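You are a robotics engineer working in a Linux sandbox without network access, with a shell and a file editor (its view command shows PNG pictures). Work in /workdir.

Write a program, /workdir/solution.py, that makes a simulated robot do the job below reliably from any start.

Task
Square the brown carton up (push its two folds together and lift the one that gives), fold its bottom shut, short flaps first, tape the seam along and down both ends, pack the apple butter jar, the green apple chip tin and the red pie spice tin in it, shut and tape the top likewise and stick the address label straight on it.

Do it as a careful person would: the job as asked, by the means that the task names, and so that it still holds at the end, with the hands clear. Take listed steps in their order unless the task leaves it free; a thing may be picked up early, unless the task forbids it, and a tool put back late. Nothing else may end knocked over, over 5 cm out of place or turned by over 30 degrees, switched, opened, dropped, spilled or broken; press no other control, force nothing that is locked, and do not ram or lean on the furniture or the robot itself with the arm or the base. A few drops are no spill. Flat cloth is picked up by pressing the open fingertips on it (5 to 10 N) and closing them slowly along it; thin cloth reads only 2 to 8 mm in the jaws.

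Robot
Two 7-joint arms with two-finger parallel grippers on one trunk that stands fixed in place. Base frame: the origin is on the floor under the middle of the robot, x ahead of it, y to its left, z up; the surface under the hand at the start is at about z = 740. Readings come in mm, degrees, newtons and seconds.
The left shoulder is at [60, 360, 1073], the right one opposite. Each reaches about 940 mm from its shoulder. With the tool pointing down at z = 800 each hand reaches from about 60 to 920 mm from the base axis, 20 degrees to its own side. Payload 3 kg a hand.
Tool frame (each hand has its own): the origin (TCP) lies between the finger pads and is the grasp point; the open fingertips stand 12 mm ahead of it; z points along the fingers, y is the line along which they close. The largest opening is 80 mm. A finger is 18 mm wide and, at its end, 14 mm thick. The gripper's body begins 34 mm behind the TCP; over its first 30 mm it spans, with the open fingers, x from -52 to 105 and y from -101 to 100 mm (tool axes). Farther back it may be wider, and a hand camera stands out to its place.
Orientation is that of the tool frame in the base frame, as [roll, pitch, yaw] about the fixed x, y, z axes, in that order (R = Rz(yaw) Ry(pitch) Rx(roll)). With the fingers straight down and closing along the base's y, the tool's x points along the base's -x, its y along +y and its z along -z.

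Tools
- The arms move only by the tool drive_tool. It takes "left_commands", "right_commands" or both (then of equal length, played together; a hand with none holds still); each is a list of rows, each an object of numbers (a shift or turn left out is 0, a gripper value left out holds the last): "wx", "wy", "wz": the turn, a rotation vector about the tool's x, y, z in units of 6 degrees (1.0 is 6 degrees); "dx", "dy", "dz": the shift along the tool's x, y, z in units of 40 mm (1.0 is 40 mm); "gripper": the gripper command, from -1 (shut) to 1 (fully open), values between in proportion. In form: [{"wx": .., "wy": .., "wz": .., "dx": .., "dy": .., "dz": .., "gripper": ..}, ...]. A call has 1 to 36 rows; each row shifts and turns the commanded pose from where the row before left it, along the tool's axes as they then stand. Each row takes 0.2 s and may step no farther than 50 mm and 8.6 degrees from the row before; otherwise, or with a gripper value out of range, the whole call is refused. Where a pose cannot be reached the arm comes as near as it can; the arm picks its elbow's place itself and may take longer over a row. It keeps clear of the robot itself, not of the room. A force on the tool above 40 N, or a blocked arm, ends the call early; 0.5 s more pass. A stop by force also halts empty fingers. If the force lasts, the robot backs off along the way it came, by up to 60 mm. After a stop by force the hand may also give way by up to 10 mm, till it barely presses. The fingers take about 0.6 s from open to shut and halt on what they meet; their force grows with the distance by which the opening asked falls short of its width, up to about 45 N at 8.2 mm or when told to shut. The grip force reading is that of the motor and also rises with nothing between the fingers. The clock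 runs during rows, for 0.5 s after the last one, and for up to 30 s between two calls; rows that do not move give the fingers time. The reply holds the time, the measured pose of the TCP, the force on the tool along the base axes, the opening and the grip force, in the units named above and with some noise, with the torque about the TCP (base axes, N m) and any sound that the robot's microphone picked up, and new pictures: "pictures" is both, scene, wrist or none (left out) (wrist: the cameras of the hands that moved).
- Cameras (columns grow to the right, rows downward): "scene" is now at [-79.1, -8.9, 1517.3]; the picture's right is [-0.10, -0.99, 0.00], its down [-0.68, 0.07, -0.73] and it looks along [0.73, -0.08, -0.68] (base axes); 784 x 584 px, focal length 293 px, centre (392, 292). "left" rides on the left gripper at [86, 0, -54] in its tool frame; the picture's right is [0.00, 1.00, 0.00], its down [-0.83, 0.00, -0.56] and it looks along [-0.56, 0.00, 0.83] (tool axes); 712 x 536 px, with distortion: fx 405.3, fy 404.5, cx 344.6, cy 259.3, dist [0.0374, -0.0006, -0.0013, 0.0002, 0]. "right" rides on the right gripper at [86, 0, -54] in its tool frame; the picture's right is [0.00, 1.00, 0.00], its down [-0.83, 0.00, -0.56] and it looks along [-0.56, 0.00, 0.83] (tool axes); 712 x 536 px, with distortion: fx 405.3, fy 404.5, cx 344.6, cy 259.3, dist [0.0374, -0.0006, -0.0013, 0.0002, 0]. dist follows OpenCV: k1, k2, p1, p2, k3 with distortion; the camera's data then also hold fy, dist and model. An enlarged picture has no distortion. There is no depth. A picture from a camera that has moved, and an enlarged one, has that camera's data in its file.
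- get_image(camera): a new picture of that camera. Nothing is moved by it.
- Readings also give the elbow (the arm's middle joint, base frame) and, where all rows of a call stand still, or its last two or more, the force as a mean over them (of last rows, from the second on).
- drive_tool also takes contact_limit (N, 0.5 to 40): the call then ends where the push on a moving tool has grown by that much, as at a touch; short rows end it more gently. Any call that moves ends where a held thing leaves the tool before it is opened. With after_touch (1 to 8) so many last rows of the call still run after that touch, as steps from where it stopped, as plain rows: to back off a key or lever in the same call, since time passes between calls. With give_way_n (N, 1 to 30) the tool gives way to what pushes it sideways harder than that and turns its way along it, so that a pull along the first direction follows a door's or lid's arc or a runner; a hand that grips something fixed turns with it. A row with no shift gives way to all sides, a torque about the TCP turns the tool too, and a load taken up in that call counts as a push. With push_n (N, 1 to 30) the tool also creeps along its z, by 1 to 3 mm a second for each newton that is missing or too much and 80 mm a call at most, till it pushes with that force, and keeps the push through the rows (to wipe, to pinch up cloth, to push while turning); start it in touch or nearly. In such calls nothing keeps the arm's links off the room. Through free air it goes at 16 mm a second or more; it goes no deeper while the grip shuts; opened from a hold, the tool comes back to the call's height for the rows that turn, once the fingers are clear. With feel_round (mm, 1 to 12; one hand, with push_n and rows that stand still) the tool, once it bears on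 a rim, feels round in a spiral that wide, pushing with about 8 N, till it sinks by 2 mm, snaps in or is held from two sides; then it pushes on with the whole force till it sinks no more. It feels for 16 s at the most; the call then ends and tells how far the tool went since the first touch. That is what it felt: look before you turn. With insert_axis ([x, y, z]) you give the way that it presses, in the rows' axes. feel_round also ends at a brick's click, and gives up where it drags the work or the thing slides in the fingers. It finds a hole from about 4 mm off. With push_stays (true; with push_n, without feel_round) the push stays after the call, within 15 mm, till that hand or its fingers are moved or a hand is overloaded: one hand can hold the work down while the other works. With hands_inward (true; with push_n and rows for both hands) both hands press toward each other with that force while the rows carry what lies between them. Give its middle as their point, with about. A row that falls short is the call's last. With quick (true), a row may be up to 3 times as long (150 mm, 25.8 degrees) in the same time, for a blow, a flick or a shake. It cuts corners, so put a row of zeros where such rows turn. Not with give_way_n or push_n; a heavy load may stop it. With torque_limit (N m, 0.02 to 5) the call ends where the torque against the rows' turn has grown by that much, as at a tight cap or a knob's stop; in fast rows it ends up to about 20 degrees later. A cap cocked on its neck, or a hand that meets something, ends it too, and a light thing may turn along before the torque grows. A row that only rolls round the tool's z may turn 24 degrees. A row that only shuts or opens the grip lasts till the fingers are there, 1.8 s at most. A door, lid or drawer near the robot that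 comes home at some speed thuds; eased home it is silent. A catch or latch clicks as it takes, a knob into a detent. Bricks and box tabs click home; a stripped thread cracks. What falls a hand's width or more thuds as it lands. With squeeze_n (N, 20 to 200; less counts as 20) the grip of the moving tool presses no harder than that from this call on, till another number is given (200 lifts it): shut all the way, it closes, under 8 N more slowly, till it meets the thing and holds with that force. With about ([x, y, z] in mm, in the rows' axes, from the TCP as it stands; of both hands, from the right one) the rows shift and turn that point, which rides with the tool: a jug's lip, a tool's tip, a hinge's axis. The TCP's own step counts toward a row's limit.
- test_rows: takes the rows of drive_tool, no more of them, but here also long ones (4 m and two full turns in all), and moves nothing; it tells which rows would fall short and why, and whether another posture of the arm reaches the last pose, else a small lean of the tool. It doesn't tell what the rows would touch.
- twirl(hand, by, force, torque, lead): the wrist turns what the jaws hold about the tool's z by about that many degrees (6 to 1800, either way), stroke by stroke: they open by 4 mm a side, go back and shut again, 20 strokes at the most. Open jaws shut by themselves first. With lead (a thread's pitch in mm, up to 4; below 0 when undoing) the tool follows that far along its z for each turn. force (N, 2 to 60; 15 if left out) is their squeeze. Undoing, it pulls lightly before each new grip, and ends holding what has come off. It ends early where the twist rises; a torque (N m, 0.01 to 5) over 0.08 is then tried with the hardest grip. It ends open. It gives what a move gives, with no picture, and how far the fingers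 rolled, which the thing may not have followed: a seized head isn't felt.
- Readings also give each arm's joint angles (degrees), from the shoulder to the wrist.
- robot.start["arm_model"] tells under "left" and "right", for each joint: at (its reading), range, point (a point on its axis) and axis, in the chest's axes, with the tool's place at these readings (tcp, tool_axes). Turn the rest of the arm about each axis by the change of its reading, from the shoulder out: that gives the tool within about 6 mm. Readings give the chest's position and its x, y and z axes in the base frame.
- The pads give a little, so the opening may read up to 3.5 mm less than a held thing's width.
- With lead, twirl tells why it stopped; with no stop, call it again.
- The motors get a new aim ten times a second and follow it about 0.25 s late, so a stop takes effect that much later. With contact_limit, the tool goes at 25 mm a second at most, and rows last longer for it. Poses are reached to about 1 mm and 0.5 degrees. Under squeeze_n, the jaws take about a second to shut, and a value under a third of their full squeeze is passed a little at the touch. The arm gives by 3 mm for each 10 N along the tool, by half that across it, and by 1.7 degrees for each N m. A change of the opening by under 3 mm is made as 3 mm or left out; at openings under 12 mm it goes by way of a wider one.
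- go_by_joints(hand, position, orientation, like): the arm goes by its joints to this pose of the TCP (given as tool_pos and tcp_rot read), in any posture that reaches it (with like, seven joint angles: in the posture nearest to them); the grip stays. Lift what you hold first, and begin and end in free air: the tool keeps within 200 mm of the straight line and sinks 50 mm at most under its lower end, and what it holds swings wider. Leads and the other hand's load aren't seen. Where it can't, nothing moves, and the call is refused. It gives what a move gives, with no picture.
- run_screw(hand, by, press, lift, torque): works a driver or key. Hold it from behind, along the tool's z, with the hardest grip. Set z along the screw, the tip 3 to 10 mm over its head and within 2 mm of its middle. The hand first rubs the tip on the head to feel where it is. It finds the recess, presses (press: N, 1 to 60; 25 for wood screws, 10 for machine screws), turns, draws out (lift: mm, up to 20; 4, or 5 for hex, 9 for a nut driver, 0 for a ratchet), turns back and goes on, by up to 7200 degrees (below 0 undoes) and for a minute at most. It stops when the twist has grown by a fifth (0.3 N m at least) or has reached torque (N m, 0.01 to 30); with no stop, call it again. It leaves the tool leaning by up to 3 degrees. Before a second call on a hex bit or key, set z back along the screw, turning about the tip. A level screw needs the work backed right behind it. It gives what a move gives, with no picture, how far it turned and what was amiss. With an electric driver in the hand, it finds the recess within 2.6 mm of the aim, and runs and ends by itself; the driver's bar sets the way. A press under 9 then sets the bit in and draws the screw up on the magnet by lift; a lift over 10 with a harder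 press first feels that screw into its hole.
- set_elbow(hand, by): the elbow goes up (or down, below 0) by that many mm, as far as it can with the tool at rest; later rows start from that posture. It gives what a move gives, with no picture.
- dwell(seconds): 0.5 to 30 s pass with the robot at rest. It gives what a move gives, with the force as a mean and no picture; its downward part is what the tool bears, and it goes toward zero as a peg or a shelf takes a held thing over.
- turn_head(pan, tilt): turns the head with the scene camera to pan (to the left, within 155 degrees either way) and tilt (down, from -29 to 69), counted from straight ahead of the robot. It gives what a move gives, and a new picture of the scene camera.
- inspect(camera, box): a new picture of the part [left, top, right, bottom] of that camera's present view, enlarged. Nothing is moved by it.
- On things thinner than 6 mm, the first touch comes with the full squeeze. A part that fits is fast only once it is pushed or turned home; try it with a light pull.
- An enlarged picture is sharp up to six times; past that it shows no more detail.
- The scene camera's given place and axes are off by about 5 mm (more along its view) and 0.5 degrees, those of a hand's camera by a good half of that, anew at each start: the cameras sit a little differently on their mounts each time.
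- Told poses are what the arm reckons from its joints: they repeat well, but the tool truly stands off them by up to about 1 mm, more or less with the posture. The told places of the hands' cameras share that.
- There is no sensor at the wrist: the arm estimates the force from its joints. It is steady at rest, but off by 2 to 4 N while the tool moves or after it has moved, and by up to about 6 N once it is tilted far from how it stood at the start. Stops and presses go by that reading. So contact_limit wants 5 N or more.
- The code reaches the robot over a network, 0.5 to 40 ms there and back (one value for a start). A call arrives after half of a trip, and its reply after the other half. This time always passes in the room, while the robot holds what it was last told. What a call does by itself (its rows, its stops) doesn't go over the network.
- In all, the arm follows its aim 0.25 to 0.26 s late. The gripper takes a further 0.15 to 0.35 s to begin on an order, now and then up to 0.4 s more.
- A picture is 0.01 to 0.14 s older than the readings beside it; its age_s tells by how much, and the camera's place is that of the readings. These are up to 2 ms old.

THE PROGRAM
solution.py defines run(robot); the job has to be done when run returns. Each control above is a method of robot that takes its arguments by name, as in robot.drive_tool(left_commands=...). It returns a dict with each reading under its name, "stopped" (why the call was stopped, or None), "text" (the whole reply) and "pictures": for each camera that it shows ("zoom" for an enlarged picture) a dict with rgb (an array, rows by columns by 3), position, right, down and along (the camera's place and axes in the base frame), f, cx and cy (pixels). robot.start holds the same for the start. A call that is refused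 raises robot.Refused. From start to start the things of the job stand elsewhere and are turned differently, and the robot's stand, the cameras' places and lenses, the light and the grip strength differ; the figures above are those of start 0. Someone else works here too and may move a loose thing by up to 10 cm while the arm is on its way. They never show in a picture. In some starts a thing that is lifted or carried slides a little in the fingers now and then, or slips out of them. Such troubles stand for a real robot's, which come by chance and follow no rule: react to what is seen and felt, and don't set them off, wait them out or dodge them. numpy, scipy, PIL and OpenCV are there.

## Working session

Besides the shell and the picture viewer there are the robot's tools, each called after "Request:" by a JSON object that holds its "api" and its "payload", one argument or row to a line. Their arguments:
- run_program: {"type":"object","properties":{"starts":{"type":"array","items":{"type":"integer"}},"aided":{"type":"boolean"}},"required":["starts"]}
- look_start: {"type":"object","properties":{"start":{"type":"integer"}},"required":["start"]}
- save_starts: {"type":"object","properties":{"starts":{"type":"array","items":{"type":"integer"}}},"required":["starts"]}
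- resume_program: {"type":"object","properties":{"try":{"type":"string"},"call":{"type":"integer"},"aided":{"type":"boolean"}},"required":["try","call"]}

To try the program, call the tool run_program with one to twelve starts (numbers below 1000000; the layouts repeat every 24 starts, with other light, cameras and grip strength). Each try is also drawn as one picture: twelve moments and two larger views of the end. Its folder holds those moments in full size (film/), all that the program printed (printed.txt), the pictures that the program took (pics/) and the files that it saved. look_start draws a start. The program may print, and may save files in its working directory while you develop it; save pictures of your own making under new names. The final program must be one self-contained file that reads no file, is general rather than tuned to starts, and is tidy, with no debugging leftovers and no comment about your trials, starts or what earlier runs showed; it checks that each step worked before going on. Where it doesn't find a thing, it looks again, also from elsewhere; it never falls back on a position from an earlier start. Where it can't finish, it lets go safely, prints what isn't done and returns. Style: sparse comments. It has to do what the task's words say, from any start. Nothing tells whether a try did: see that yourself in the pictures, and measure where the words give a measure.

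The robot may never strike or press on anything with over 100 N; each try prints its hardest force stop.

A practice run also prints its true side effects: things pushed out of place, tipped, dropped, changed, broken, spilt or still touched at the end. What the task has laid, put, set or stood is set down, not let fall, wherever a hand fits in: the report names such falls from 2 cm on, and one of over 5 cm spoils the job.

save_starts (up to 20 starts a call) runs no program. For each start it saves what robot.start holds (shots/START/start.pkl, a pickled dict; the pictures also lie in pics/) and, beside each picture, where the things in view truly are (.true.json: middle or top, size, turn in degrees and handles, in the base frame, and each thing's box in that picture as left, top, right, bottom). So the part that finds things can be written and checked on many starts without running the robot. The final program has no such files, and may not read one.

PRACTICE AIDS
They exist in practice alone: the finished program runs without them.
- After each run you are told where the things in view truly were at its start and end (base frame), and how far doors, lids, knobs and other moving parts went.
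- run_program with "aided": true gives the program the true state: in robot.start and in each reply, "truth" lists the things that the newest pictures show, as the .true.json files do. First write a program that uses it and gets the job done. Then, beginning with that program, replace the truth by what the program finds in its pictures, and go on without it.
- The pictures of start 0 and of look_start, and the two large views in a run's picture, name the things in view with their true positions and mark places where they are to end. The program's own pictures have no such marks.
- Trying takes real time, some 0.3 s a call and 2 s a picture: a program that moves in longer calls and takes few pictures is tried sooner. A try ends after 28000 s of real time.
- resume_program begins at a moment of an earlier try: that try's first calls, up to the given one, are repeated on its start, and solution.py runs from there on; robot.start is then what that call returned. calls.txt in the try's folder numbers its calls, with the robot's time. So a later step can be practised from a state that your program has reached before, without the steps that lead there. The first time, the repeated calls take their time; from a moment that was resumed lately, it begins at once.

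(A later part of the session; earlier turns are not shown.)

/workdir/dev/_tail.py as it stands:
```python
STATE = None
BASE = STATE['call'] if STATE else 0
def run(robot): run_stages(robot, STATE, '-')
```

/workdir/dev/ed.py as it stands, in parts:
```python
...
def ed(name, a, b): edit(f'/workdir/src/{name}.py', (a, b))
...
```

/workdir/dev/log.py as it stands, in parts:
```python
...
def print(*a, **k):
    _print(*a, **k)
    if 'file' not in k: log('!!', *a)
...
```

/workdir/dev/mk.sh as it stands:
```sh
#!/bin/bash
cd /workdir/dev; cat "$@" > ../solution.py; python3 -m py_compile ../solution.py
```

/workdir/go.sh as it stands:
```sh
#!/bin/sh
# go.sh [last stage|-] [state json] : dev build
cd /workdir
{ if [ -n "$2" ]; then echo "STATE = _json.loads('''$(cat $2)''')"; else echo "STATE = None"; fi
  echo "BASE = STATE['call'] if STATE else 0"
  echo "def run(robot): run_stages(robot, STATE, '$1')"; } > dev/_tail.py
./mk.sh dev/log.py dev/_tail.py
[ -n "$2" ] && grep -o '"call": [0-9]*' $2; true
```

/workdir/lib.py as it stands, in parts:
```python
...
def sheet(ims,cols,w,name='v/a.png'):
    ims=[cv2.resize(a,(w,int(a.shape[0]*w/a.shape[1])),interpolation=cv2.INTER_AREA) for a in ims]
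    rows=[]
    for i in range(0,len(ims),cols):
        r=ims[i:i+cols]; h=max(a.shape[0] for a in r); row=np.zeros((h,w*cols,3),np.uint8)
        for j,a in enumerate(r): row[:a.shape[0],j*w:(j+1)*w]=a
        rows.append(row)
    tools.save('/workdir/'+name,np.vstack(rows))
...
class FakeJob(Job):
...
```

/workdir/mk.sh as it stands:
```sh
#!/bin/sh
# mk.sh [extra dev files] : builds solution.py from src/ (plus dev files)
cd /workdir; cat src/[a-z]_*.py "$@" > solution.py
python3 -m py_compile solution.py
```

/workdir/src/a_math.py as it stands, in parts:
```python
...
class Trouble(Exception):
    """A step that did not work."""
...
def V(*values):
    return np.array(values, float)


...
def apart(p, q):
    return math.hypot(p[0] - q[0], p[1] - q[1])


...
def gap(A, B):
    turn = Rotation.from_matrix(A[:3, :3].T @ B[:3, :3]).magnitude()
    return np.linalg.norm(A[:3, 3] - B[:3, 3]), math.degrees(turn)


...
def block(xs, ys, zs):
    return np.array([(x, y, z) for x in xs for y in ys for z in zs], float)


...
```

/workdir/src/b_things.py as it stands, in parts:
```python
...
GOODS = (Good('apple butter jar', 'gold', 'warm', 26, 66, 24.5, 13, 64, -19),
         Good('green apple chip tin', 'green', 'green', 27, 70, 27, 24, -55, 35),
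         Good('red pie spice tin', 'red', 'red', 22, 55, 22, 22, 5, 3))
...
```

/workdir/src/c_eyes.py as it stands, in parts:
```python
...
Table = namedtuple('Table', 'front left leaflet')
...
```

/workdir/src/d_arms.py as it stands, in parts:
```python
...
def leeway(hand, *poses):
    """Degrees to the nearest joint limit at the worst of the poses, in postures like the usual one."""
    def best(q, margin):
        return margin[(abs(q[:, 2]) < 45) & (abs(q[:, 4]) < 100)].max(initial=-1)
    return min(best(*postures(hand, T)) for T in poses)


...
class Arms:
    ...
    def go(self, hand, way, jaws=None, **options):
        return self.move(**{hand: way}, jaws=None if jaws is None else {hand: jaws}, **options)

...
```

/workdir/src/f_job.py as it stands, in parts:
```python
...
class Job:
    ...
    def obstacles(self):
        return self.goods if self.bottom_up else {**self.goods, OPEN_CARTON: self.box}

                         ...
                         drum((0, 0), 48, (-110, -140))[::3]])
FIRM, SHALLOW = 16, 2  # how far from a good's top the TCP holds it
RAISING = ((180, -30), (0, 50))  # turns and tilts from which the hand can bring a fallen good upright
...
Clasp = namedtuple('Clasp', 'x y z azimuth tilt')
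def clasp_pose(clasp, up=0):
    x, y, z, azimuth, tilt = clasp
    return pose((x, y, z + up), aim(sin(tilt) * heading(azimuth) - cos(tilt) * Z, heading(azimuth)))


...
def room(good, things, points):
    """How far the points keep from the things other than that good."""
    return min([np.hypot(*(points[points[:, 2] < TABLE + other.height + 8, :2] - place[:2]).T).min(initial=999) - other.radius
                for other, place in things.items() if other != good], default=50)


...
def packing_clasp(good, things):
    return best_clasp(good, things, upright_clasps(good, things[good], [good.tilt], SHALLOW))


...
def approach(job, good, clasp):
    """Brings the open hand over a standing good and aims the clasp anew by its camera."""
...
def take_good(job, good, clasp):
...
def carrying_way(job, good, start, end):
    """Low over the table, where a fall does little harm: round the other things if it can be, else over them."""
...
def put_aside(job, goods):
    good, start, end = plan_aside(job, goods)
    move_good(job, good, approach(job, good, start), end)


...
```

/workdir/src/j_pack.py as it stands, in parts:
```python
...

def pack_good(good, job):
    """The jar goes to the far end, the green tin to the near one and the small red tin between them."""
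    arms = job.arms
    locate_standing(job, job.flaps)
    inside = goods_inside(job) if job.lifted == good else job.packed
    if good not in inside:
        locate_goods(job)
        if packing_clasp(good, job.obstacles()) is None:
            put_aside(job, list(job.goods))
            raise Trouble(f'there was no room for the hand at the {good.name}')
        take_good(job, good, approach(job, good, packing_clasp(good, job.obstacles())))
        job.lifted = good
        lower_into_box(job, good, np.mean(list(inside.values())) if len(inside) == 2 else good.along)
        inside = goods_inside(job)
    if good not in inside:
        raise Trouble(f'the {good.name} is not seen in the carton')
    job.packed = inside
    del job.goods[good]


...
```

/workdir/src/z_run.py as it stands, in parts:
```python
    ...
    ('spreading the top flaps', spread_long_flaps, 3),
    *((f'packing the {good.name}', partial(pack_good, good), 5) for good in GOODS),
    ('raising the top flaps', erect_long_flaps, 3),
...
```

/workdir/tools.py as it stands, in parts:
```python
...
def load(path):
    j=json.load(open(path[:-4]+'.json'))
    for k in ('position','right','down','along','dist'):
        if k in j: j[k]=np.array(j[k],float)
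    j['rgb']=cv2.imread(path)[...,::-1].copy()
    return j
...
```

```bash
cd /workdir; cat dev/ed.py; cd dev; cat > _e.py <<'E'
from ed import *
ed('j_pack','''def pack_good(good, job):''','''def beside_carton(job, good, start):
    """Where to raise a good: well in from the table's edges and within reach, in case it falls and rolls."""
    best = V((job.eyes.table.front + 830) / 2, job.box[1] + 300, 0)
    for spot in sorted(best + block(range(-90, 61, 15), (-30, 0, 30), (0,)), key=partial(apart, best)):
        end = Clasp(*spot[:2], start.z, job.box[2] + 180, start.tilt)
        if room(good, job.goods, spot[None]) > 60 and leeway('left', clasp_pose(end), clasp_pose(end, 190)) > 10:
            return end
    return start


def pack_good(good, job):''')
ed('j_pack','''        if packing_clasp(good, job.obstacles()) is None:
            put_aside(job, list(job.goods))
            raise Trouble(f'there was no room for the hand at the {good.name}')
        take_good(job, good, approach(job, good, packing_clasp(good, job.obstacles())))
        job.lifted = good
''','''        start = packing_clasp(good, job.obstacles())
        if start is None:
            put_aside(job, list(job.goods))
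            raise Trouble(f'there was no room for the hand at the {good.name}')
        way = carrying_way(job, good, start, beside_carton(job, good, start))
        take_good(job, good, approach(job, good, start))
        job.lifted = good
        arms.go('left', way, step=20, turn=6)
''')
ed('f_job','FIRM, SHALLOW = 16, 2 ','FIRM, SHALLOW = 16, 6 ')
ed('z_run',"partial(pack_good, good), 5)","partial(pack_good, good), 8)")
E
python3 _e.py; cd ..; cat > t22.py <<'E'
from lib import *
class E: pass
for f in sorted(glob.glob('runs/08[24]_*/state_spread.json')+glob.glob('runs/077_*/state_spread.json')+glob.glob('runs/096_*/state_spread.json')):
    d=json.load(open(f)); job=FakeJob(d['box'],False); job.eyes=E(); t=d['table']; job.eyes.table=Table(t[0],t[1],None)
    job.goods={g:V(*d['goods'][g.name]) for g in GOODS}
    s=f"{f[5:17]} front {t[0]:.0f} left {t[1]:.0f} box {job.box[0]:.0f},{job.box[1]:.0f}"
    for g in GOODS:
        t0=time.time(); a=packing_clasp(g,job.obstacles()); b=beside_carton(job,g,a); w=carrying_way(job,g,a,b)
        L=sum(gap(p,q)[0] for p,q in zip(w,w[1:]))
        s+=f" | {a.x:.0f},{a.y:.0f}>{b.x:.0f},{b.y:.0f} up{w[0][2,3]-a.z:.0f} L{L:.0f} m{leeway('left',*w):.0f} {time.time()-t0:.1f}s"
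        del job.goods[g]
    print(s)
E
python3 t22.py
```

```text
def edit(f, *pairs):
    s=open(f).read()
    for a,b in pairs:
        assert s.count(a)==1, (f,a,s.count(a))
        s=s.replace(a,b)
    open(f,'w').write(s)
def between(f,a,b,new):
    s=open(f).read(); i=s.index(a); j=s.index(b,i) if b else len(s)
    open(f,'w').write(s[:i]+new+s[j:])

def ed(name, a, b): edit(f'/workdir/src/{name}.py', (a, b))
def btw(name, a, b, new): between(f'/workdir/src/{name}.py', a, b, new)
077_start29/ front 508 left 648 box 611,11 | 660,459>669,311 up26 L148 m50 0.0s | 559,458>669,311 up26 L184 m44 0.0s | 557,558>557,558 up26 L0 m48 0.0s
077_start31/ front 508 left 696 box 609,29 | 657,534>669,329 up26 L206 m51 0.0s | 556,537>669,329 up26 L237 m44 0.0s | 557,635>557,635 up26 L0 m55 0.0s
077_start35/ front 456 left 596 box 610,10 | 608,430>643,310 up26 L125 m43 0.0s | 506,449>643,310 up26 L195 m53 0.0s | 507,549>507,549 up26 L0 m38 0.0s
077_start37/ front 504 left 544 box 609,10 | 753,408>667,310 up26 L130 m53 0.0s | 552,406>667,310 up26 L149 m45 0.0s | 653,407>653,407 up26 L0 m61 0.0s
077_start38/ front 456 left 644 box 610,12 | 606,487>643,312 up26 L179 m45 0.0s | 506,506>643,312 up26 L238 m53 0.0s | 565,585>565,585 up26 L0 m52 0.0s
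077_start40/ front 556 left 592 box 645,-13 | 801,449>693,287 up26 L195 m53 0.0s | 603,447>693,287 up26 L184 m32 0.0s | 702,448>702,448 up26 L0 m61 0.0s
077_start41/ front 508 left 544 box 607,12 | 656,379>669,312 up26 L68 m49 0.0s | 556,379>669,312 up26 L131 m44 0.0s | 556,477>556,477 up26 L0 m43 0.0s
077_start42/ front 456 left 548 box 609,11 | 624,383>643,311 up26 L74 m43 0.0s | 525,382>643,311 up26 L138 m53 0.0s | 503,483>503,483 up26 L0 m33 0.0s
077_start45/ front 556 left 596 box 645,-14 | 807,451>693,286 up26 L201 m52 0.0s | 608,449>693,286 up26 L184 m32 0.0s | 706,451>706,451 up26 L0 m60 0.0s
077_start54/ front 460 left 596 box 608,10 | 610,446>645,310 up26 L140 m42 0.0s | 510,446>645,310 up26 L191 m53 0.0s | 510,547>510,547 up26 L0 m39 0.0s
077_start56/ front 556 left 544 box 645,-14 | 807,408>693,286 up26 L167 m53 0.0s | 605,413>693,286 up26 L155 m32 0.0s | 706,409>706,409 up26 L0 m61 0.0s
077_start71/ front 508 left 548 box 608,9 | 558,498>669,309 up26 L223 m37 0.0s | 832,393>669,309 up26 L183 m20 0.0s | 557,397>557,397 up26 L0 m41 0.0s
082_start126 front 456 left 596 box 608,14 | 606,449>643,314 up26 L140 m41 0.0s | 507,449>643,314 up26 L192 m53 0.0s | 507,547>507,547 up26 L0 m38 0.0s
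082_start132 front 456 left 496 box 608,10 | 704,375>658,310 up26 L80 m52 0.0s | 504,375>658,310 up92 L168 m48 0.1s | 602,373>602,373 up26 L0 m50 0.0s
082_start133 front 508 left 548 box 608,11 | 759,408>669,311 up26 L132 m54 0.0s | 559,409>669,311 up26 L147 m44 0.0s | 657,409>657,409 up26 L0 m61 0.0s
082_start134 front 456 left 644 box 611,12 | 606,486>643,312 up26 L178 m45 0.0s | 505,506>643,312 up26 L238 m53 0.0s | 564,585>564,585 up26 L0 m52 0.0s
082_start135 front 508 left 496 box 608,9 | 759,376>669,279 up26 L132 m55 0.0s | 560,374>669,279 up26 L145 m43 0.0s | 658,373>658,373 up26 L0 m61 0.0s
082_start136 front 556 left 592 box 647,-13 | 694,453>693,287 up26 L167 m55 0.0s | 800,451>693,287 up26 L196 m18 0.0s | 602,446>602,446 up26 L0 m51 0.0s
082_start137 front 508 left 544 box 609,9 | 659,379>669,309 up26 L71 m49 0.0s | 558,379>669,309 up26 L131 m44 0.0s | 558,476>558,476 up26 L0 m43 0.0s
082_start138 front 456 left 544 box 610,10 | 626,383>643,310 up26 L75 m44 0.0s | 526,383>643,310 up26 L138 m53 0.0s | 505,479>505,479 up26 L0 m33 0.0s
082_start139 front 508 left 544 box 607,12 | 657,384>669,312 up26 L73 m49 0.0s | 558,386>669,312 up26 L133 m44 0.0s | 555,484>555,484 up26 L0 m43 0.0s
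082_start140 front 556 left 592 box 648,-14 | 704,440>693,286 up26 L155 m53 0.0s | 605,439>693,286 up26 L177 m32 0.0s | 605,538>605,538 up26 L0 m57 0.0s
082_start141 front 556 left 596 box 646,-14 | 804,454>693,286 up26 L201 m53 0.0s | 603,451>693,286 up26 L188 m32 0.0s | 704,452>704,452 up26 L0 m60 0.0s
084_start142 front 508 left 648 box 609,12 | 759,508>669,312 up26 L216 m54 0.0s | 558,511>669,312 up26 L228 m44 0.0s | 658,509>658,509 up26 L0 m64 0.0s
084_start143 front 508 left 544 box 610,10 | 757,400>669,310 up26 L126 m54 0.0s | 558,399>669,310 up26 L143 m44 0.0s | 657,398>657,398 up26 L0 m61 0.0s
084_start144 front 508 left 496 box 607,11 | 755,374>669,281 up26 L127 m55 0.0s | 558,372>669,281 up26 L145 m43 0.0s | 657,371>657,371 up26 L0 m61 0.0s
084_start145 front 556 left 496 box 646,-14 | 802,373>693,286 up26 L142 m54 0.0s | 604,371>693,286 up26 L124 m32 0.0s | 704,370>704,370 up26 L0 m61 0.0s
084_start146 front 508 left 596 box 610,9 | 660,443>669,309 up26 L134 m50 0.0s | 560,444>669,309 up26 L173 m44 0.0s | 560,540>560,540 up26 L0 m48 0.0s
084_start147 front 508 left 644 box 611,11 | 657,459>669,311 up26 L148 m51 0.0s | 557,458>669,311 up26 L185 m44 0.0s | 556,555>556,555 up26 L0 m48 0.0s
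084_start148 front 556 left 544 box 646,-14 | 704,387>693,286 up26 L101 m53 0.0s | 606,386>693,286 up26 L132 m32 0.0s | 605,484>605,484 up26 L0 m53 0.0s
084_start149 front 508 left 648 box 609,10 | 657,458>669,310 up26 L149 m50 0.0s | 557,459>669,310 up26 L187 m44 0.0s | 555,558>555,558 up26 L0 m48 0.0s
084_start150 front 460 left 596 box 611,10 | 612,447>645,310 up26 L140 m42 0.0s | 510,446>645,310 up26 L192 m53 0.0s | 510,545>510,545 up26 L0 m38 0.0s
084_start151 front 508 left 696 box 608,30 | 658,537>669,330 up26 L207 m51 0.0s | 557,538>669,330 up26 L236 m45 0.0s | 557,637>557,637 up26 L0 m56 0.0s
084_start152 front 556 left 544 box 646,-15 | 804,409>693,285 up26 L167 m54 0.0s | 603,410>693,285 up26 L154 m32 0.0s | 704,408>704,408 up26 L0 m61 0.0s
084_start153 front 260 left 496 box 524,82 | 677,379>677,379 up26 L0 m55 0.0s | 480,380>500,352 up26 L34 m49 0.0s | 580,378>580,378 up26 L0 m45 0.0s
096_start103 front 508 left 652 box 610,13 | 756,515>669,313 up26 L220 m54 0.0s | 558,512>669,313 up26 L228 m44 0.0s | 657,516>657,516 up26 L0 m65 0.0s
096_start104 front 456 left 496 box 610,11 | 707,374>643,281 up26 L113 m50 0.0s | 508,378>643,281 up26 L170 m53 0.0s | 608,373>608,373 up26 L0 m51 0.0s
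096_start107 front 556 left 596 box 646,-14 | 803,453>693,286 up26 L201 m53 0.0s | 604,450>693,286 up26 L188 m32 0.0s | 703,452>703,452 up26 L0 m61 0.0s
096_start113 front 260 left 496 box 525,81 | 682,382>682,382 up26 L0 m56 0.0s | 483,383>500,381 up26 L17 m50 0.0s | 582,381>582,381 up26 L0 m46 0.0s
096_start156 front 456 left 496 box 610,11 | 708,372>643,281 up26 L112 m50 0.0s | 508,377>643,281 up26 L169 m53 0.0s | 608,373>608,373 up26 L0 m51 0.0s
096_start165 front 556 left 596 box 647,-14 | 808,452>693,286 up26 L202 m52 0.0s | 608,452>693,286 up26 L186 m32 0.0s | 707,454>707,454 up26 L0 m60 0.0s
```

```bash
cd /workdir/dev; cat > _e.py <<'E'
from ed import *
ed('j_pack','''        if room(good, job.goods, spot[None]) > 60 and leeway('left', clasp_pose(end), clasp_pose(end, 190)) > 10:
''','''        free = all(apart(spot, place) > 85 for other, place in job.goods.items() if other != good)
        if free and leeway('left', clasp_pose(end), clasp_pose(end, 190)) > 10:
''')
E
python3 _e.py; cd ..; python3 t22.py | cut -c1-170 | awk 'NR%4==0'; ./go.sh erect; ls runs/085_start29/pics; python3 - <<'E'
import glob
from lib import *
ims=[tools.load(sorted(glob.glob(d+'/pics/*_zoom.png'))[-1])['rgb'] for d in sorted(glob.glob('runs/085_*'))]
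sheet(ims,4,480)
E
```

```text
077_start37/ front 504 left 544 box 609,10 | 753,408>667,310 up26 L130 m53 0.0s | 552,406>667,310 up26 L149 m45 0.0s | 653,407>667,310 up26 L98 m61 0.0s
077_start42/ front 456 left 548 box 609,11 | 624,383>643,311 up26 L74 m43 0.0s | 525,382>643,311 up26 L138 m53 0.0s | 503,483>643,311 up26 L222 m33 0.0s
077_start71/ front 508 left 548 box 608,9 | 558,498>669,309 up26 L223 m37 0.0s | 832,393>669,309 up26 L183 m20 0.0s | 557,397>669,309 up26 L142 m41 0.0s
082_start134 front 456 left 644 box 611,12 | 606,486>643,312 up26 L178 m45 0.0s | 505,506>643,312 up26 L238 m53 0.0s | 564,585>643,312 up26 L284 m51 0.0s
082_start138 front 456 left 544 box 610,10 | 626,383>643,310 up26 L75 m44 0.0s | 526,383>643,310 up26 L138 m53 0.0s | 505,479>643,310 up26 L218 m33 0.0s
084_start142 front 508 left 648 box 609,12 | 759,508>669,312 up26 L216 m54 0.0s | 558,511>669,312 up26 L228 m44 0.0s | 658,509>669,312 up26 L198 m63 0.0s
084_start146 front 508 left 596 box 610,9 | 660,443>669,309 up26 L134 m50 0.0s | 560,444>669,309 up26 L173 m44 0.0s | 560,540>669,309 up26 L255 m48 0.0s
084_start150 front 460 left 596 box 611,10 | 612,447>645,310 up26 L140 m42 0.0s | 510,446>645,310 up26 L192 m53 0.0s | 510,545>645,310 up26 L271 m38 0.0s
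096_start103 front 508 left 652 box 610,13 | 756,515>669,313 up26 L220 m54 0.0s | 558,512>669,313 up26 L228 m44 0.0s | 657,516>669,313 up26 L203 m63 0.0s
096_start156 front 456 left 496 box 610,11 | 708,372>643,281 up26 L112 m50 0.0s | 508,377>643,281 up26 L169 m53 0.0s | 608,373>643,311 up26 L71 m51 0.0s
000_left.json
000_left.png
000_right.json
000_right.png
000_scene.json
000_scene.png
002_scene.json
002_scene.png
003_zoom.json
003_zoom.png
005_left.json
005_left.png
008_left.json
008_left.png
013_right.json
013_right.png
015_right.json
015_right.png
018_zoom.json
018_zoom.png
019_zoom.json
019_zoom.png
020_zoom.json
020_zoom.png
021_zoom.json
021_zoom.png
022_zoom.json
022_zoom.png
023_zoom.json
023_zoom.png
025_right.json
025_right.png
036_zoom.json
036_zoom.png
038_right.json
038_right.png
050_zoom.json
050_zoom.png
```

View /workdir/v/a.png

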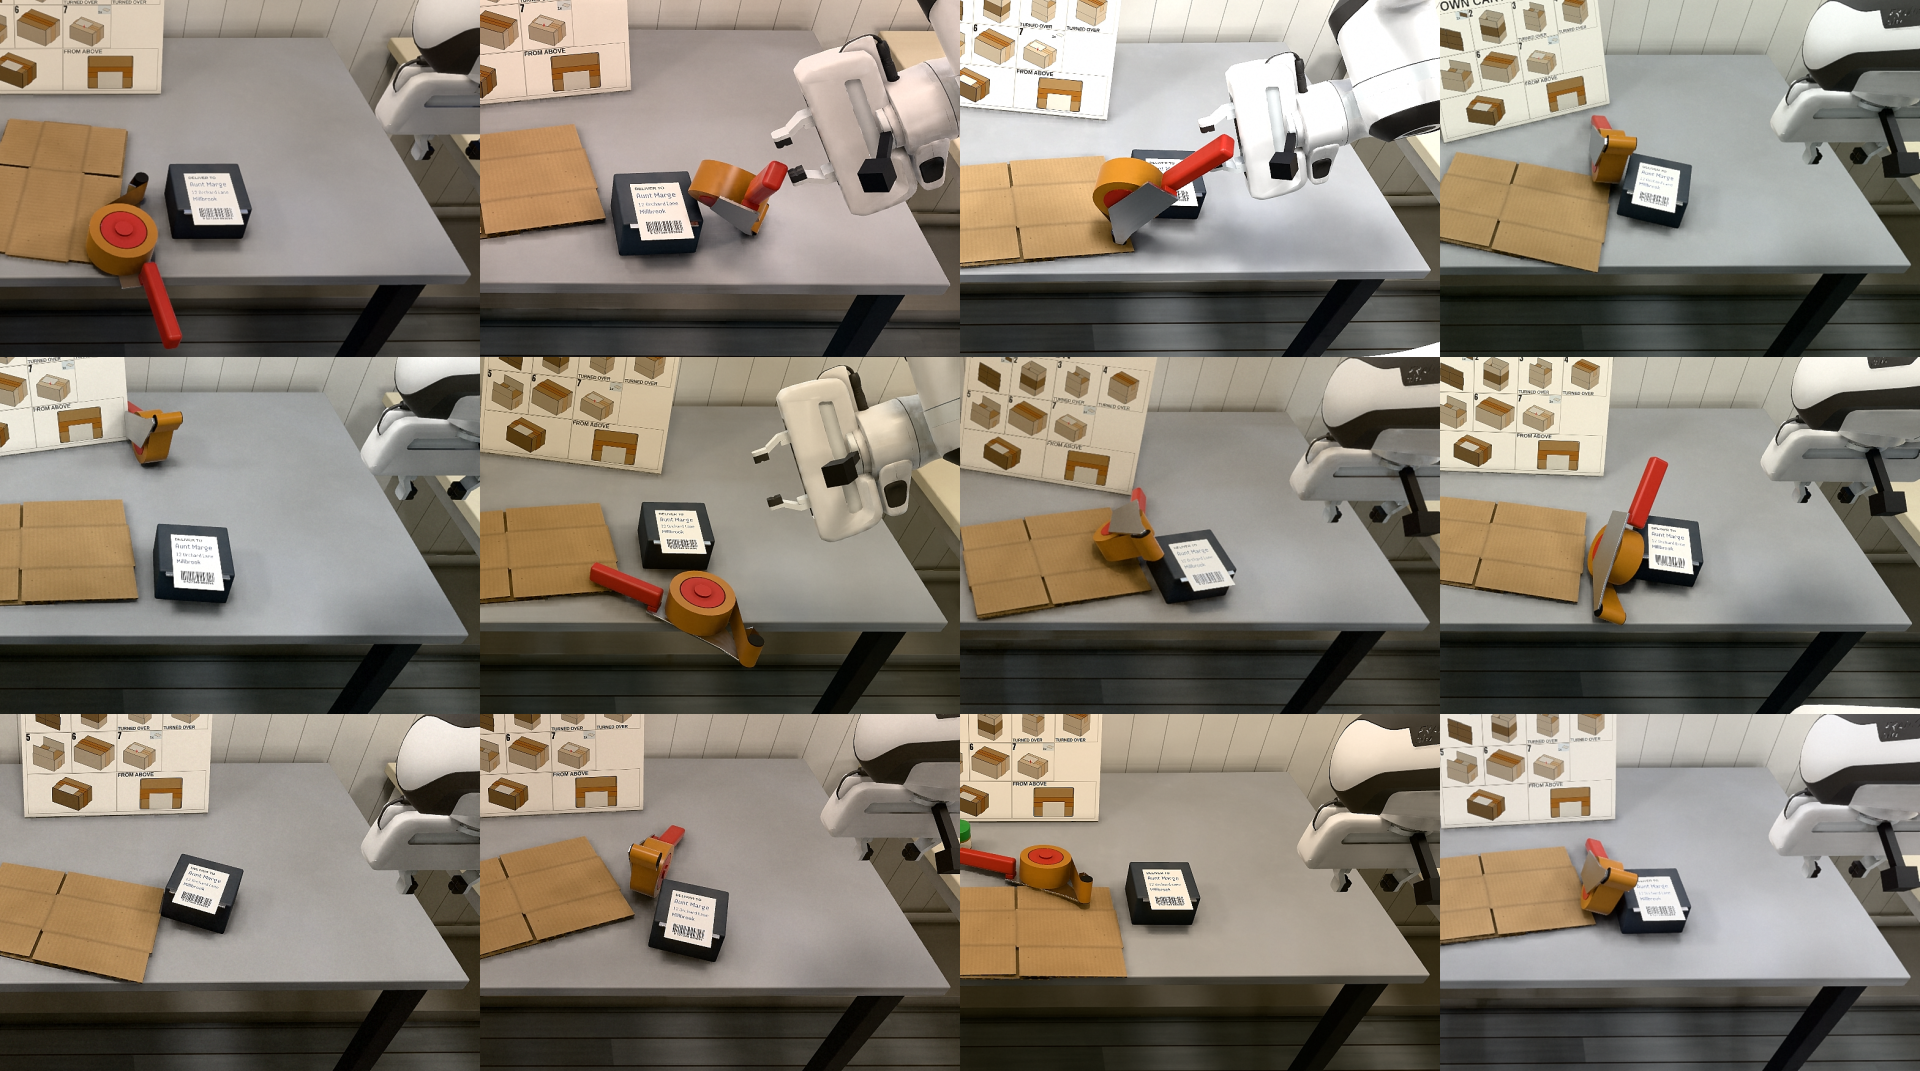

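```bash
cd /workdir
./go.sh erect
```

```text
(no output)
```

Request:
{"api": "run_program", "payload": {
  "starts": [181,186,188,178,134,153],
  "aided": true
}}

```text
start 181: the program ran to its end; ended at 677 s after 318 calls; force stops 0; side effects: red pie spice tin was let fall 2 cm into its place; picture: runs/099_start181/film.png
truly, at the start (base frame, mm): brown carton middle [658.0, 21.0, 742.0], turned -103.0 degrees; apple butter jar middle [680.0, 214.0, 773.0], turned -89.0 degrees; brown carton inside top [615.0, 31.0, 813.0], turned -103.0 degrees; green apple chip tin middle [592.0, 303.0, 775.0], turned -70.0 degrees; red pie spice tin middle [771.0, 303.0, 767.0], turned -12.0 degrees; address label middle [627.0, -298.0, 815.0], turned -109.0 degrees; brown carton back wall middle [627.0, -116.0, 751.0], turned to 178.0 degrees (shut 90.0, open 0.0); brown carton back bottom flap middle [543.0, -97.0, 751.0], turned to 0.0 degrees (shut 90.0, open 0.0); label feeder middle [652.0, -307.0, 777.0], turned -109.0 degrees; brown carton back top flap middle [711.0, -135.0, 751.0], turned to 0.0 degrees (shut 90.0, open 0.0); brown carton front bottom flap middle [574.0, 40.0, 742.0], turned to 0.0 degrees (shut 90.0, open 0.0); brown carton left wall middle [665.0, 50.0, 748.0], turned to 2.0 degrees (shut 90.0, open 0.0); brown carton front top flap middle [742.0, 1.0, 742.0], turned to 0.0 degrees (shut 90.0, open 0.0); brown carton left bottom flap middle [584.0, 68.0, 748.0], turned to 0.0 degrees (shut 90.0, open 0.0); brown carton left top flap middle [745.0, 31.0, 748.0], turned to 0.0 degrees (shut 90.0, open 0.0)
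truly, at the end (base frame, mm): brown carton middle [612.0, -63.0, 792.0], turned -179.0 degrees; apple butter jar middle [669.0, 7.0, 780.0], turned -88.0 degrees; green apple chip tin middle [557.0, 9.0, 782.0], turned -70.0 degrees; red pie spice tin middle [617.0, 9.0, 771.0], turned 35.0 degrees; address label middle [627.0, -298.0, 815.0], turned -109.0 degrees; label feeder middle [652.0, -307.0, 777.0], turned -109.0 degrees; red tape gun middle [707.0, -523.0, 769.0], turned 31.0 degrees; brown carton back top flap middle [610.0, 88.0, 878.0], turned to -11.9 degrees (shut 90.0, open 0.0); brown carton front top flap middle [612.0, -69.0, 878.0], turned to -10.4 degrees (shut 90.0, open 0.0)
truly, parts that move: brown carton back wall turns from 90 (shut) to 0 (open) degrees: 178 at the start, 45 to 178 on the way, 90.1 at the end; brown carton back bottom flap turns from 90 (shut) to 0 (open) degrees: 0 at the start, -15 to 90.1 on the way, 90 at the end; brown carton back top flap turns from 90 (shut) to 0 (open) degrees: 0 at the start, -95.1 to 6.7 on the way, -11.9 at the end; brown carton front bottom flap turns from 90 (shut) to 0 (open) degrees: 0 at the start, -0.2 to 90.1 on the way, 90 at the end; brown carton left wall turns from 90 (shut) to 0 (open) degrees: 2 at the start, 2 to 135 on the way, 89.9 at the end; brown carton front top flap turns from 90 (shut) to 0 (open) degrees: 0 at the start, -96.6 to 8.2 on the way, -10.4 at the end; brown carton left bottom flap turns from 90 (shut) to 0 (open) degrees: 0 at the start, 0 to 112.8 on the way, 89.7 at the end; brown carton left top flap turns from 90 (shut) to 0 (open) degrees: 0 at the start, -8.1 to 0 on the way, -0.3 at the end
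done to erect, call 318

start 186: the program ran to its end; ended at 446 s after 231 calls; force stops 0; side effects: none; picture: runs/099_start186/film.png
truly, at the start (base frame, mm): brown carton middle [653.0, 60.0, 742.0], turned -101.0 degrees; apple butter jar middle [633.0, 248.0, 773.0], turned 1.0 degrees; brown carton inside top [609.0, 69.0, 813.0], turned -101.0 degrees; green apple chip tin middle [718.0, 233.0, 775.0], turned -60.0 degrees; red pie spice tin middle [753.0, 317.0, 767.0], turned 108.0 degrees; address label middle [566.0, -320.0, 815.0], turned -101.0 degrees; label feeder middle [592.0, -325.0, 777.0], turned -101.0 degrees; brown carton right wall middle [621.0, -107.0, 744.0], turned to 2.0 degrees (shut 90.0, open 0.0); brown carton back wall middle [627.0, -77.0, 751.0], turned to 178.0 degrees (shut 90.0, open 0.0); brown carton right bottom flap middle [540.0, -91.0, 744.0], turned to -0.0 degrees (shut 90.0, open 0.0); brown carton right top flap middle [702.0, -122.0, 744.0], turned to -0.0 degrees (shut 90.0, open 0.0); brown carton back bottom flap middle [542.0, -61.0, 751.0], turned to 0.0 degrees (shut 90.0, open 0.0); brown carton back top flap middle [712.0, -93.0, 751.0], turned to 0.0 degrees (shut 90.0, open 0.0); red tape gun middle [809.0, -395.0, 769.0], turned -1.0 degrees; brown carton left bottom flap middle [578.0, 105.0, 748.0], turned to 0.0 degrees (shut 90.0, open 0.0); brown carton front bottom flap middle [568.0, 77.0, 742.0], turned to 0.0 degrees (shut 90.0, open 0.0)
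truly, at the end (base frame, mm): brown carton middle [612.0, -62.0, 861.0], turned 1.0 degrees; apple butter jar middle [565.0, 484.0, 773.0], turned 1.0 degrees; brown carton inside top [611.0, 9.0, 906.0], turned 1.0 degrees; green apple chip tin middle [505.0, 404.0, 775.0], turned -75.0 degrees; red pie spice tin middle [606.0, 385.0, 767.0], turned 138.0 degrees; address label middle [566.0, -320.0, 815.0], turned -101.0 degrees; brown carton front bottom flap middle [612.0, -34.0, 934.0], turned to 51.4 degrees (shut 90.0, open 0.0); brown carton left bottom flap middle [545.0, 8.0, 910.0], turned to 87.0 degrees (shut 90.0, open 0.0); brown carton back bottom flap middle [610.0, 53.0, 934.0], turned to 51.5 degrees (shut 90.0, open 0.0); brown carton left wall middle [509.0, 7.0, 861.0], turned to 89.8 degrees (shut 90.0, open 0.0); brown carton right bottom flap middle [677.0, 11.0, 910.0], turned to 87.0 degrees (shut 90.0, open 0.0); brown carton back wall middle [609.0, 81.0, 861.0], turned to 90.2 degrees (shut 90.0, open 0.0); brown carton right wall middle [713.0, 12.0, 861.0], turned to 89.8 degrees (shut 90.0, open 0.0); brown carton left top flap middle [509.0, 7.0, 779.0], turned to 0.0 degrees (shut 90.0, open 0.0); brown carton front top flap middle [612.0, -62.0, 775.0], turned to 1.0 degrees (shut 90.0, open 0.0); brown carton back top flap middle [609.0, 81.0, 775.0], turned to 0.9 degrees (shut 90.0, open 0.0)
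truly, parts that move: brown carton right wall turns from 90 (shut) to 0 (open) degrees: 2 at the start, 2 to 135 on the way, 89.8 at the end; brown carton back wall turns from 90 (shut) to 0 (open) degrees: 178 at the start, 45 to 178 on the way, 90.2 at the end; brown carton right bottom flap turns from 90 (shut) to 0 (open) degrees: -0 at the start, -0 to 113.2 on the way, 87 at the end; brown carton right top flap turns from 90 (shut) to 0 (open) degrees: -0 at the start, -0 to -0 on the way, 0 at the end; brown carton back bottom flap turns from 90 (shut) to 0 (open) degrees: 0 at the start, -14.2 to 90 on the way, 51.5 at the end; brown carton back top flap turns from 90 (shut) to 0 (open) degrees: 0 at the start, 0 to 2.8 on the way, 0.9 at the end; brown carton left bottom flap turns from 90 (shut) to 0 (open) degrees: 0 at the start, 0 to 112.3 on the way, 87 at the end; brown carton front bottom flap turns from 90 (shut) to 0 (open) degrees: 0 at the start, -0.1 to 90 on the way, 51.4 at the end
Trying again: stopped in row 5 (right hand): the held thing left the tool; the commanded pose is now the measured one
Trying again: the tape gun is not to be seen
Trying again: the tape gun is not to be seen
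Trying again: the tape gun is not to be seen
Trying again: the tape gun is not to be seen
Trying again: the tape gun is not to be seen
FAILED tape1 at call 231: Trouble('the tape gun is not to be seen')

start 188: the program ran to its end; ended at 687 s after 316 calls; force stops 0; side effects: none; picture: runs/099_start188/film.png
truly, at the start (base frame, mm): brown carton middle [708.0, 52.0, 742.0], turned -86.0 degrees; apple butter jar middle [609.0, 210.0, 773.0], turned 110.0 degrees; brown carton inside top [663.0, 49.0, 813.0], turned -86.0 degrees; green apple chip tin middle [803.0, 371.0, 775.0], turned -131.0 degrees; red pie spice tin middle [904.0, 62.0, 767.0], turned -176.0 degrees; address label middle [774.0, -282.0, 815.0], turned -71.0 degrees; brown carton back bottom flap middle [631.0, -94.0, 751.0], turned to 0.0 degrees (shut 90.0, open 0.0); brown carton back wall middle [717.0, -88.0, 751.0], turned to 178.0 degrees (shut 90.0, open 0.0); brown carton front bottom flap middle [622.0, 46.0, 742.0], turned to 0.0 degrees (shut 90.0, open 0.0); brown carton left bottom flap middle [623.0, 76.0, 748.0], turned to 0.0 degrees (shut 90.0, open 0.0); label feeder middle [799.0, -274.0, 777.0], turned -71.0 degrees; brown carton back top flap middle [804.0, -82.0, 751.0], turned to 0.0 degrees (shut 90.0, open 0.0); brown carton left wall middle [706.0, 82.0, 748.0], turned to 2.0 degrees (shut 90.0, open 0.0); brown carton front top flap middle [794.0, 58.0, 742.0], turned to 0.0 degrees (shut 90.0, open 0.0); brown carton left top flap middle [788.0, 88.0, 748.0], turned to 0.0 degrees (shut 90.0, open 0.0)
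truly, at the end (base frame, mm): brown carton middle [643.0, -87.0, 792.0], turned 177.0 degrees; apple butter jar middle [711.0, -19.0, 780.0], turned 138.0 degrees; brown carton inside top [646.0, -15.0, 748.0], turned 177.0 degrees; green apple chip tin middle [592.0, -15.0, 782.0], turned -27.0 degrees; red pie spice tin middle [655.0, -17.0, 771.0], turned 150.0 degrees; address label middle [774.0, -282.0, 815.0], turned -71.0 degrees; brown carton front top flap middle [642.0, -95.0, 878.0], turned to -13.4 degrees (shut 90.0, open 0.0); red tape gun middle [775.0, -452.0, 769.0], turned -3.0 degrees
truly, parts that move: brown carton back bottom flap turns from 90 (shut) to 0 (open) degrees: 0 at the start, -13.8 to 90.3 on the way, 90.2 at the end; brown carton back wall turns from 90 (shut) to 0 (open) degrees: 178 at the start, 45 to 178 on the way, 90.1 at the end; brown carton front bottom flap turns from 90 (shut) to 0 (open) degrees: 0 at the start, 0 to 90.3 on the way, 90.2 at the end; brown carton left bottom flap turns from 90 (shut) to 0 (open) degrees: 0 at the start, 0 to 109.9 on the way, 89.8 at the end; brown carton back top flap turns from 90 (shut) to 0 (open) degrees: 0 at the start, -94.9 to 9.4 on the way, 7 at the end; brown carton left wall turns from 90 (shut) to 0 (open) degrees: 2 at the start, 2 to 135 on the way, 89.9 at the end; brown carton front top flap turns from 90 (shut) to 0 (open) degrees: 0 at the start, -97.5 to 5.7 on the way, -13.4 at the end; brown carton left top flap turns from 90 (shut) to 0 (open) degrees: 0 at the start, -8 to 0 on the way, -0.7 at the end
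Trying again: the green apple chip tin is not where it was
done to erect, call 316

start 178: the program ran to its end; ended at 665 s after 318 calls; force stops 0; side effects: green apple chip tin was let fall 2 cm into its place; red pie spice tin was let fall 2 cm into its place; picture: runs/099_start178/film.png
truly, at the start (base frame, mm): brown carton middle [628.0, 76.0, 742.0], turned -72.0 degrees; apple butter jar middle [694.0, 417.0, 773.0], turned -8.0 degrees; brown carton inside top [586.0, 63.0, 813.0], turned -72.0 degrees; green apple chip tin middle [684.0, 279.0, 775.0], turned 80.0 degrees; red pie spice tin middle [550.0, 255.0, 767.0], turned -96.0 degrees; address label middle [689.0, -266.0, 815.0], turned -108.0 degrees; brown carton back bottom flap middle [589.0, -83.0, 751.0], turned to 0.0 degrees (shut 90.0, open 0.0); brown carton back wall middle [671.0, -57.0, 751.0], turned to 178.0 degrees (shut 90.0, open 0.0); label feeder middle [713.0, -274.0, 777.0], turned -108.0 degrees; brown carton back top flap middle [753.0, -30.0, 751.0], turned to 0.0 degrees (shut 90.0, open 0.0); brown carton front bottom flap middle [546.0, 50.0, 742.0], turned to 0.0 degrees (shut 90.0, open 0.0); brown carton left bottom flap middle [540.0, 80.0, 748.0], turned to 0.0 degrees (shut 90.0, open 0.0); brown carton left wall middle [619.0, 105.0, 748.0], turned to 2.0 degrees (shut 90.0, open 0.0); brown carton front top flap middle [710.0, 103.0, 742.0], turned to 0.0 degrees (shut 90.0, open 0.0); brown carton left top flap middle [697.0, 130.0, 748.0], turned to 0.0 degrees (shut 90.0, open 0.0)
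truly, at the end (base frame, mm): brown carton middle [612.0, -61.0, 792.0], turned -179.0 degrees; apple butter jar middle [677.0, 10.0, 780.0], turned -53.0 degrees; brown carton inside top [611.0, 11.0, 748.0], turned -179.0 degrees; green apple chip tin middle [561.0, 11.0, 782.0], turned 53.0 degrees; red pie spice tin middle [620.0, 10.0, 773.0], turned -153.0 degrees; address label middle [689.0, -266.0, 815.0], turned -108.0 degrees; red tape gun middle [719.0, -476.0, 769.0], turned 21.0 degrees; label feeder middle [713.0, -274.0, 777.0], turned -108.0 degrees; brown carton back top flap middle [610.0, 90.0, 878.0], turned to -11.5 degrees (shut 90.0, open 0.0); brown carton front top flap middle [612.0, -68.0, 878.0], turned to -12.5 degrees (shut 90.0, open 0.0)
truly, parts that move: brown carton back bottom flap turns from 90 (shut) to 0 (open) degrees: 0 at the start, -14.4 to 90.2 on the way, 90 at the end; brown carton back wall turns from 90 (shut) to 0 (open) degrees: 178 at the start, 45 to 178 on the way, 90.1 at the end; brown carton back top flap turns from 90 (shut) to 0 (open) degrees: 0 at the start, -96 to 7.4 on the way, -11.5 at the end; brown carton front bottom flap turns from 90 (shut) to 0 (open) degrees: 0 at the start, -1.4 to 90.2 on the way, 90 at the end; brown carton left bottom flap turns from 90 (shut) to 0 (open) degrees: 0 at the start, 0 to 112.2 on the way, 89.7 at the end; brown carton left wall turns from 90 (shut) to 0 (open) degrees: 2 at the start, 2 to 135 on the way, 89.9 at the end; brown carton front top flap turns from 90 (shut) to 0 (open) degrees: 0 at the start, -97.3 to 6.4 on the way, -12.5 at the end; brown carton left top flap turns from 90 (shut) to 0 (open) degrees: 0 at the start, -7.7 to 0.1 on the way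, 0.1 at the end
Trying again: the green apple chip tin is not where it was
done to erect, call 318

start 134: the program ran to its end; ended at 538 s after 244 calls; force stops 3, the hardest at 42 N; side effects: parcel back bottom is still touched; parcel front bottom is still touched; picture: runs/099_start134/film.png
truly, at the start (base frame, mm): brown carton middle [629.0, 117.0, 742.0], turned -88.0 degrees; apple butter jar middle [591.0, 453.0, 773.0], turned -112.0 degrees; brown carton inside top [585.0, 115.0, 813.0], turned -88.0 degrees; green apple chip tin middle [558.0, 290.0, 775.0], turned -75.0 degrees; red pie spice tin middle [730.0, 287.0, 767.0], turned 134.0 degrees; address label middle [541.0, -214.0, 815.0], turned -95.0 degrees; label feeder middle [567.0, -217.0, 777.0], turned -95.0 degrees; brown carton back bottom flap middle [548.0, -26.0, 751.0], turned to 0.0 degrees (shut 90.0, open 0.0); brown carton back wall middle [634.0, -23.0, 751.0], turned to 178.0 degrees (shut 90.0, open 0.0); brown carton back top flap middle [720.0, -20.0, 751.0], turned to 0.0 degrees (shut 90.0, open 0.0); brown carton front bottom flap middle [543.0, 114.0, 742.0], turned to 0.0 degrees (shut 90.0, open 0.0); brown carton left bottom flap middle [546.0, 144.0, 748.0], turned to 0.0 degrees (shut 90.0, open 0.0); brown carton left wall middle [628.0, 147.0, 748.0], turned to 2.0 degrees (shut 90.0, open 0.0); brown carton front top flap middle [715.0, 120.0, 742.0], turned to 0.0 degrees (shut 90.0, open 0.0); brown carton left top flap middle [711.0, 150.0, 748.0], turned to 0.0 degrees (shut 90.0, open 0.0)
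truly, at the end (base frame, mm): brown carton middle [612.0, -61.0, 861.0], turned 1.0 degrees; apple butter jar middle [606.0, 487.0, 773.0], turned -127.0 degrees; brown carton inside top [611.0, 11.0, 906.0], turned 1.0 degrees; green apple chip tin middle [505.0, 508.0, 775.0], turned -76.0 degrees; red pie spice tin middle [568.0, 588.0, 767.0], turned 149.0 degrees; address label middle [541.0, -214.0, 815.0], turned -95.0 degrees; brown carton back bottom flap middle [610.0, 47.0, 912.0], turned to 90.3 degrees (shut 90.0, open 0.0); brown carton front bottom flap middle [611.0, -25.0, 912.0], turned to 90.3 degrees (shut 90.0, open 0.0); brown carton back wall middle [610.0, 83.0, 861.0], turned to 90.1 degrees (shut 90.0, open 0.0); brown carton left bottom flap middle [545.0, 10.0, 908.0], turned to 90.0 degrees (shut 90.0, open 0.0); brown carton left wall middle [509.0, 10.0, 861.0], turned to 89.9 degrees (shut 90.0, open 0.0); brown carton right wall middle [713.0, 13.0, 861.0], turned to 89.9 degrees (shut 90.0, open 0.0); brown carton back top flap middle [610.0, 82.0, 775.0], turned to 1.4 degrees (shut 90.0, open 0.0); brown carton front top flap middle [612.0, -60.0, 775.0], turned to 0.5 degrees (shut 90.0, open 0.0); brown carton left top flap middle [509.0, 10.0, 779.0], turned to -0.0 degrees (shut 90.0, open 0.0); label feeder middle [567.0, -217.0, 777.0], turned -95.0 degrees
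truly, parts that move: brown carton back bottom flap turns from 90 (shut) to 0 (open) degrees: 0 at the start, -16.3 to 90.3 on the way, 90.3 at the end; brown carton back wall turns from 90 (shut) to 0 (open) degrees: 178 at the start, 45 to 178 on the way, 90.1 at the end; brown carton back top flap turns from 90 (shut) to 0 (open) degrees: 0 at the start, 0 to 3.5 on the way, 1.4 at the end; brown carton front bottom flap turns from 90 (shut) to 0 (open) degrees: 0 at the start, -0.5 to 90.3 on the way, 90.3 at the end; brown carton left bottom flap turns from 90 (shut) to 0 (open) degrees: 0 at the start, 0 to 111.9 on the way, 90 at the end; brown carton left wall turns from 90 (shut) to 0 (open) degrees: 2 at the start, 2 to 135 on the way, 89.9 at the end; brown carton front top flap turns from 90 (shut) to 0 (open) degrees: 0 at the start, 0 to 1.6 on the way, 0.5 at the end; brown carton left top flap turns from 90 (shut) to 0 (open) degrees: 0 at the start, 0 to 0 on the way, -0 at the end
Trying again: stopped in row 7 (left hand): the force on the tool passed its limit at 40 N (the readings are from after the stop); the commanded pose is now the measured one
Trying again: stopped in row 7 (left hand): the force on the tool passed its limit at 42 N (the readings are from after the stop); the commanded pose is now the measured one
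FAILED spread at call 244: Trouble('stopped in row 7 (left hand): the force on the tool passed its limit at 41 N (the readings are from after the stop); the commanded pose is now the measured one')

start 153: the program ran to its end; ended at 659 s after 311 calls; force stops 0; side effects: red pie spice tin was let fall 2 cm into its place; picture: runs/099_start153/film.png
truly, at the start (base frame, mm): brown carton middle [608.0, 5.0, 742.0], turned -96.0 degrees; apple butter jar middle [306.0, -37.0, 773.0], turned 36.0 degrees; brown carton inside top [564.0, 9.0, 813.0], turned -96.0 degrees; green apple chip tin middle [480.0, 324.0, 775.0], turned -75.0 degrees; red pie spice tin middle [359.0, 152.0, 767.0], turned -9.0 degrees; address label middle [331.0, -328.0, 815.0], turned -113.0 degrees; brown carton back wall middle [594.0, -134.0, 751.0], turned to 178.0 degrees (shut 90.0, open 0.0); brown carton back bottom flap middle [508.0, -126.0, 751.0], turned to 0.0 degrees (shut 90.0, open 0.0); brown carton back top flap middle [680.0, -143.0, 751.0], turned to 0.0 degrees (shut 90.0, open 0.0); brown carton front bottom flap middle [522.0, 14.0, 742.0], turned to 0.0 degrees (shut 90.0, open 0.0); brown carton left wall middle [611.0, 35.0, 748.0], turned to 2.0 degrees (shut 90.0, open 0.0); brown carton front top flap middle [694.0, -4.0, 742.0], turned to 0.0 degrees (shut 90.0, open 0.0); brown carton left bottom flap middle [529.0, 43.0, 748.0], turned to 0.0 degrees (shut 90.0, open 0.0); leaflet middle [837.0, -36.0, 873.0], turned -95.0 degrees; brown carton left top flap middle [693.0, 26.0, 748.0], turned to 0.0 degrees (shut 90.0, open 0.0); label feeder middle [355.0, -338.0, 777.0], turned -113.0 degrees
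truly, at the end (base frame, mm): brown carton middle [536.0, 12.0, 792.0], turned -171.0 degrees; apple butter jar middle [586.0, 91.0, 780.0], turned 45.0 degrees; brown carton inside top [524.0, 83.0, 748.0], turned -171.0 degrees; green apple chip tin middle [476.0, 72.0, 782.0], turned -64.0 degrees; red pie spice tin middle [533.0, 81.0, 771.0], turned 45.0 degrees; address label middle [331.0, -328.0, 815.0], turned -113.0 degrees; label feeder middle [355.0, -338.0, 777.0], turned -113.0 degrees; red tape gun middle [539.0, -529.0, 769.0], turned 3.0 degrees; brown carton back top flap middle [512.0, 160.0, 878.0], turned to -9.1 degrees (shut 90.0, open 0.0); brown carton back wall middle [513.0, 154.0, 792.0], turned to 90.1 degrees (shut 90.0, open 0.0); brown carton right top flap middle [424.0, 67.0, 875.0], turned to 0.1 degrees (shut 90.0, open 0.0); brown carton left top flap middle [625.0, 100.0, 875.0], turned to -0.9 degrees (shut 90.0, open 0.0)
truly, parts that move: brown carton back wall turns from 90 (shut) to 0 (open) degrees: 178 at the start, 45 to 178 on the way, 90.1 at the end; brown carton back bottom flap turns from 90 (shut) to 0 (open) degrees: 0 at the start, -12.2 to 90.3 on the way, 90.1 at the end; brown carton back top flap turns from 90 (shut) to 0 (open) degrees: 0 at the start, -98.1 to 10.4 on the way, -9.1 at the end; brown carton front bottom flap turns from 90 (shut) to 0 (open) degrees: 0 at the start, 0 to 90.3 on the way, 90.2 at the end; brown carton left wall turns from 90 (shut) to 0 (open) degrees: 2 at the start, 2 to 135 on the way, 89.9 at the end; brown carton front top flap turns from 90 (shut) to 0 (open) degrees: 0 at the start, -96.7 to 2 on the way, 2 at the end; brown carton left bottom flap turns from 90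 (shut) to 0 (open) degrees: 0 at the start, 0 to 112.2 on the way, 89.8 at the end; brown carton left top flap turns from 90 (shut) to 0 (open) degrees: 0 at the start, -15.2 to 0 on the way, -0.9 at the end
done to erect, call 311
```

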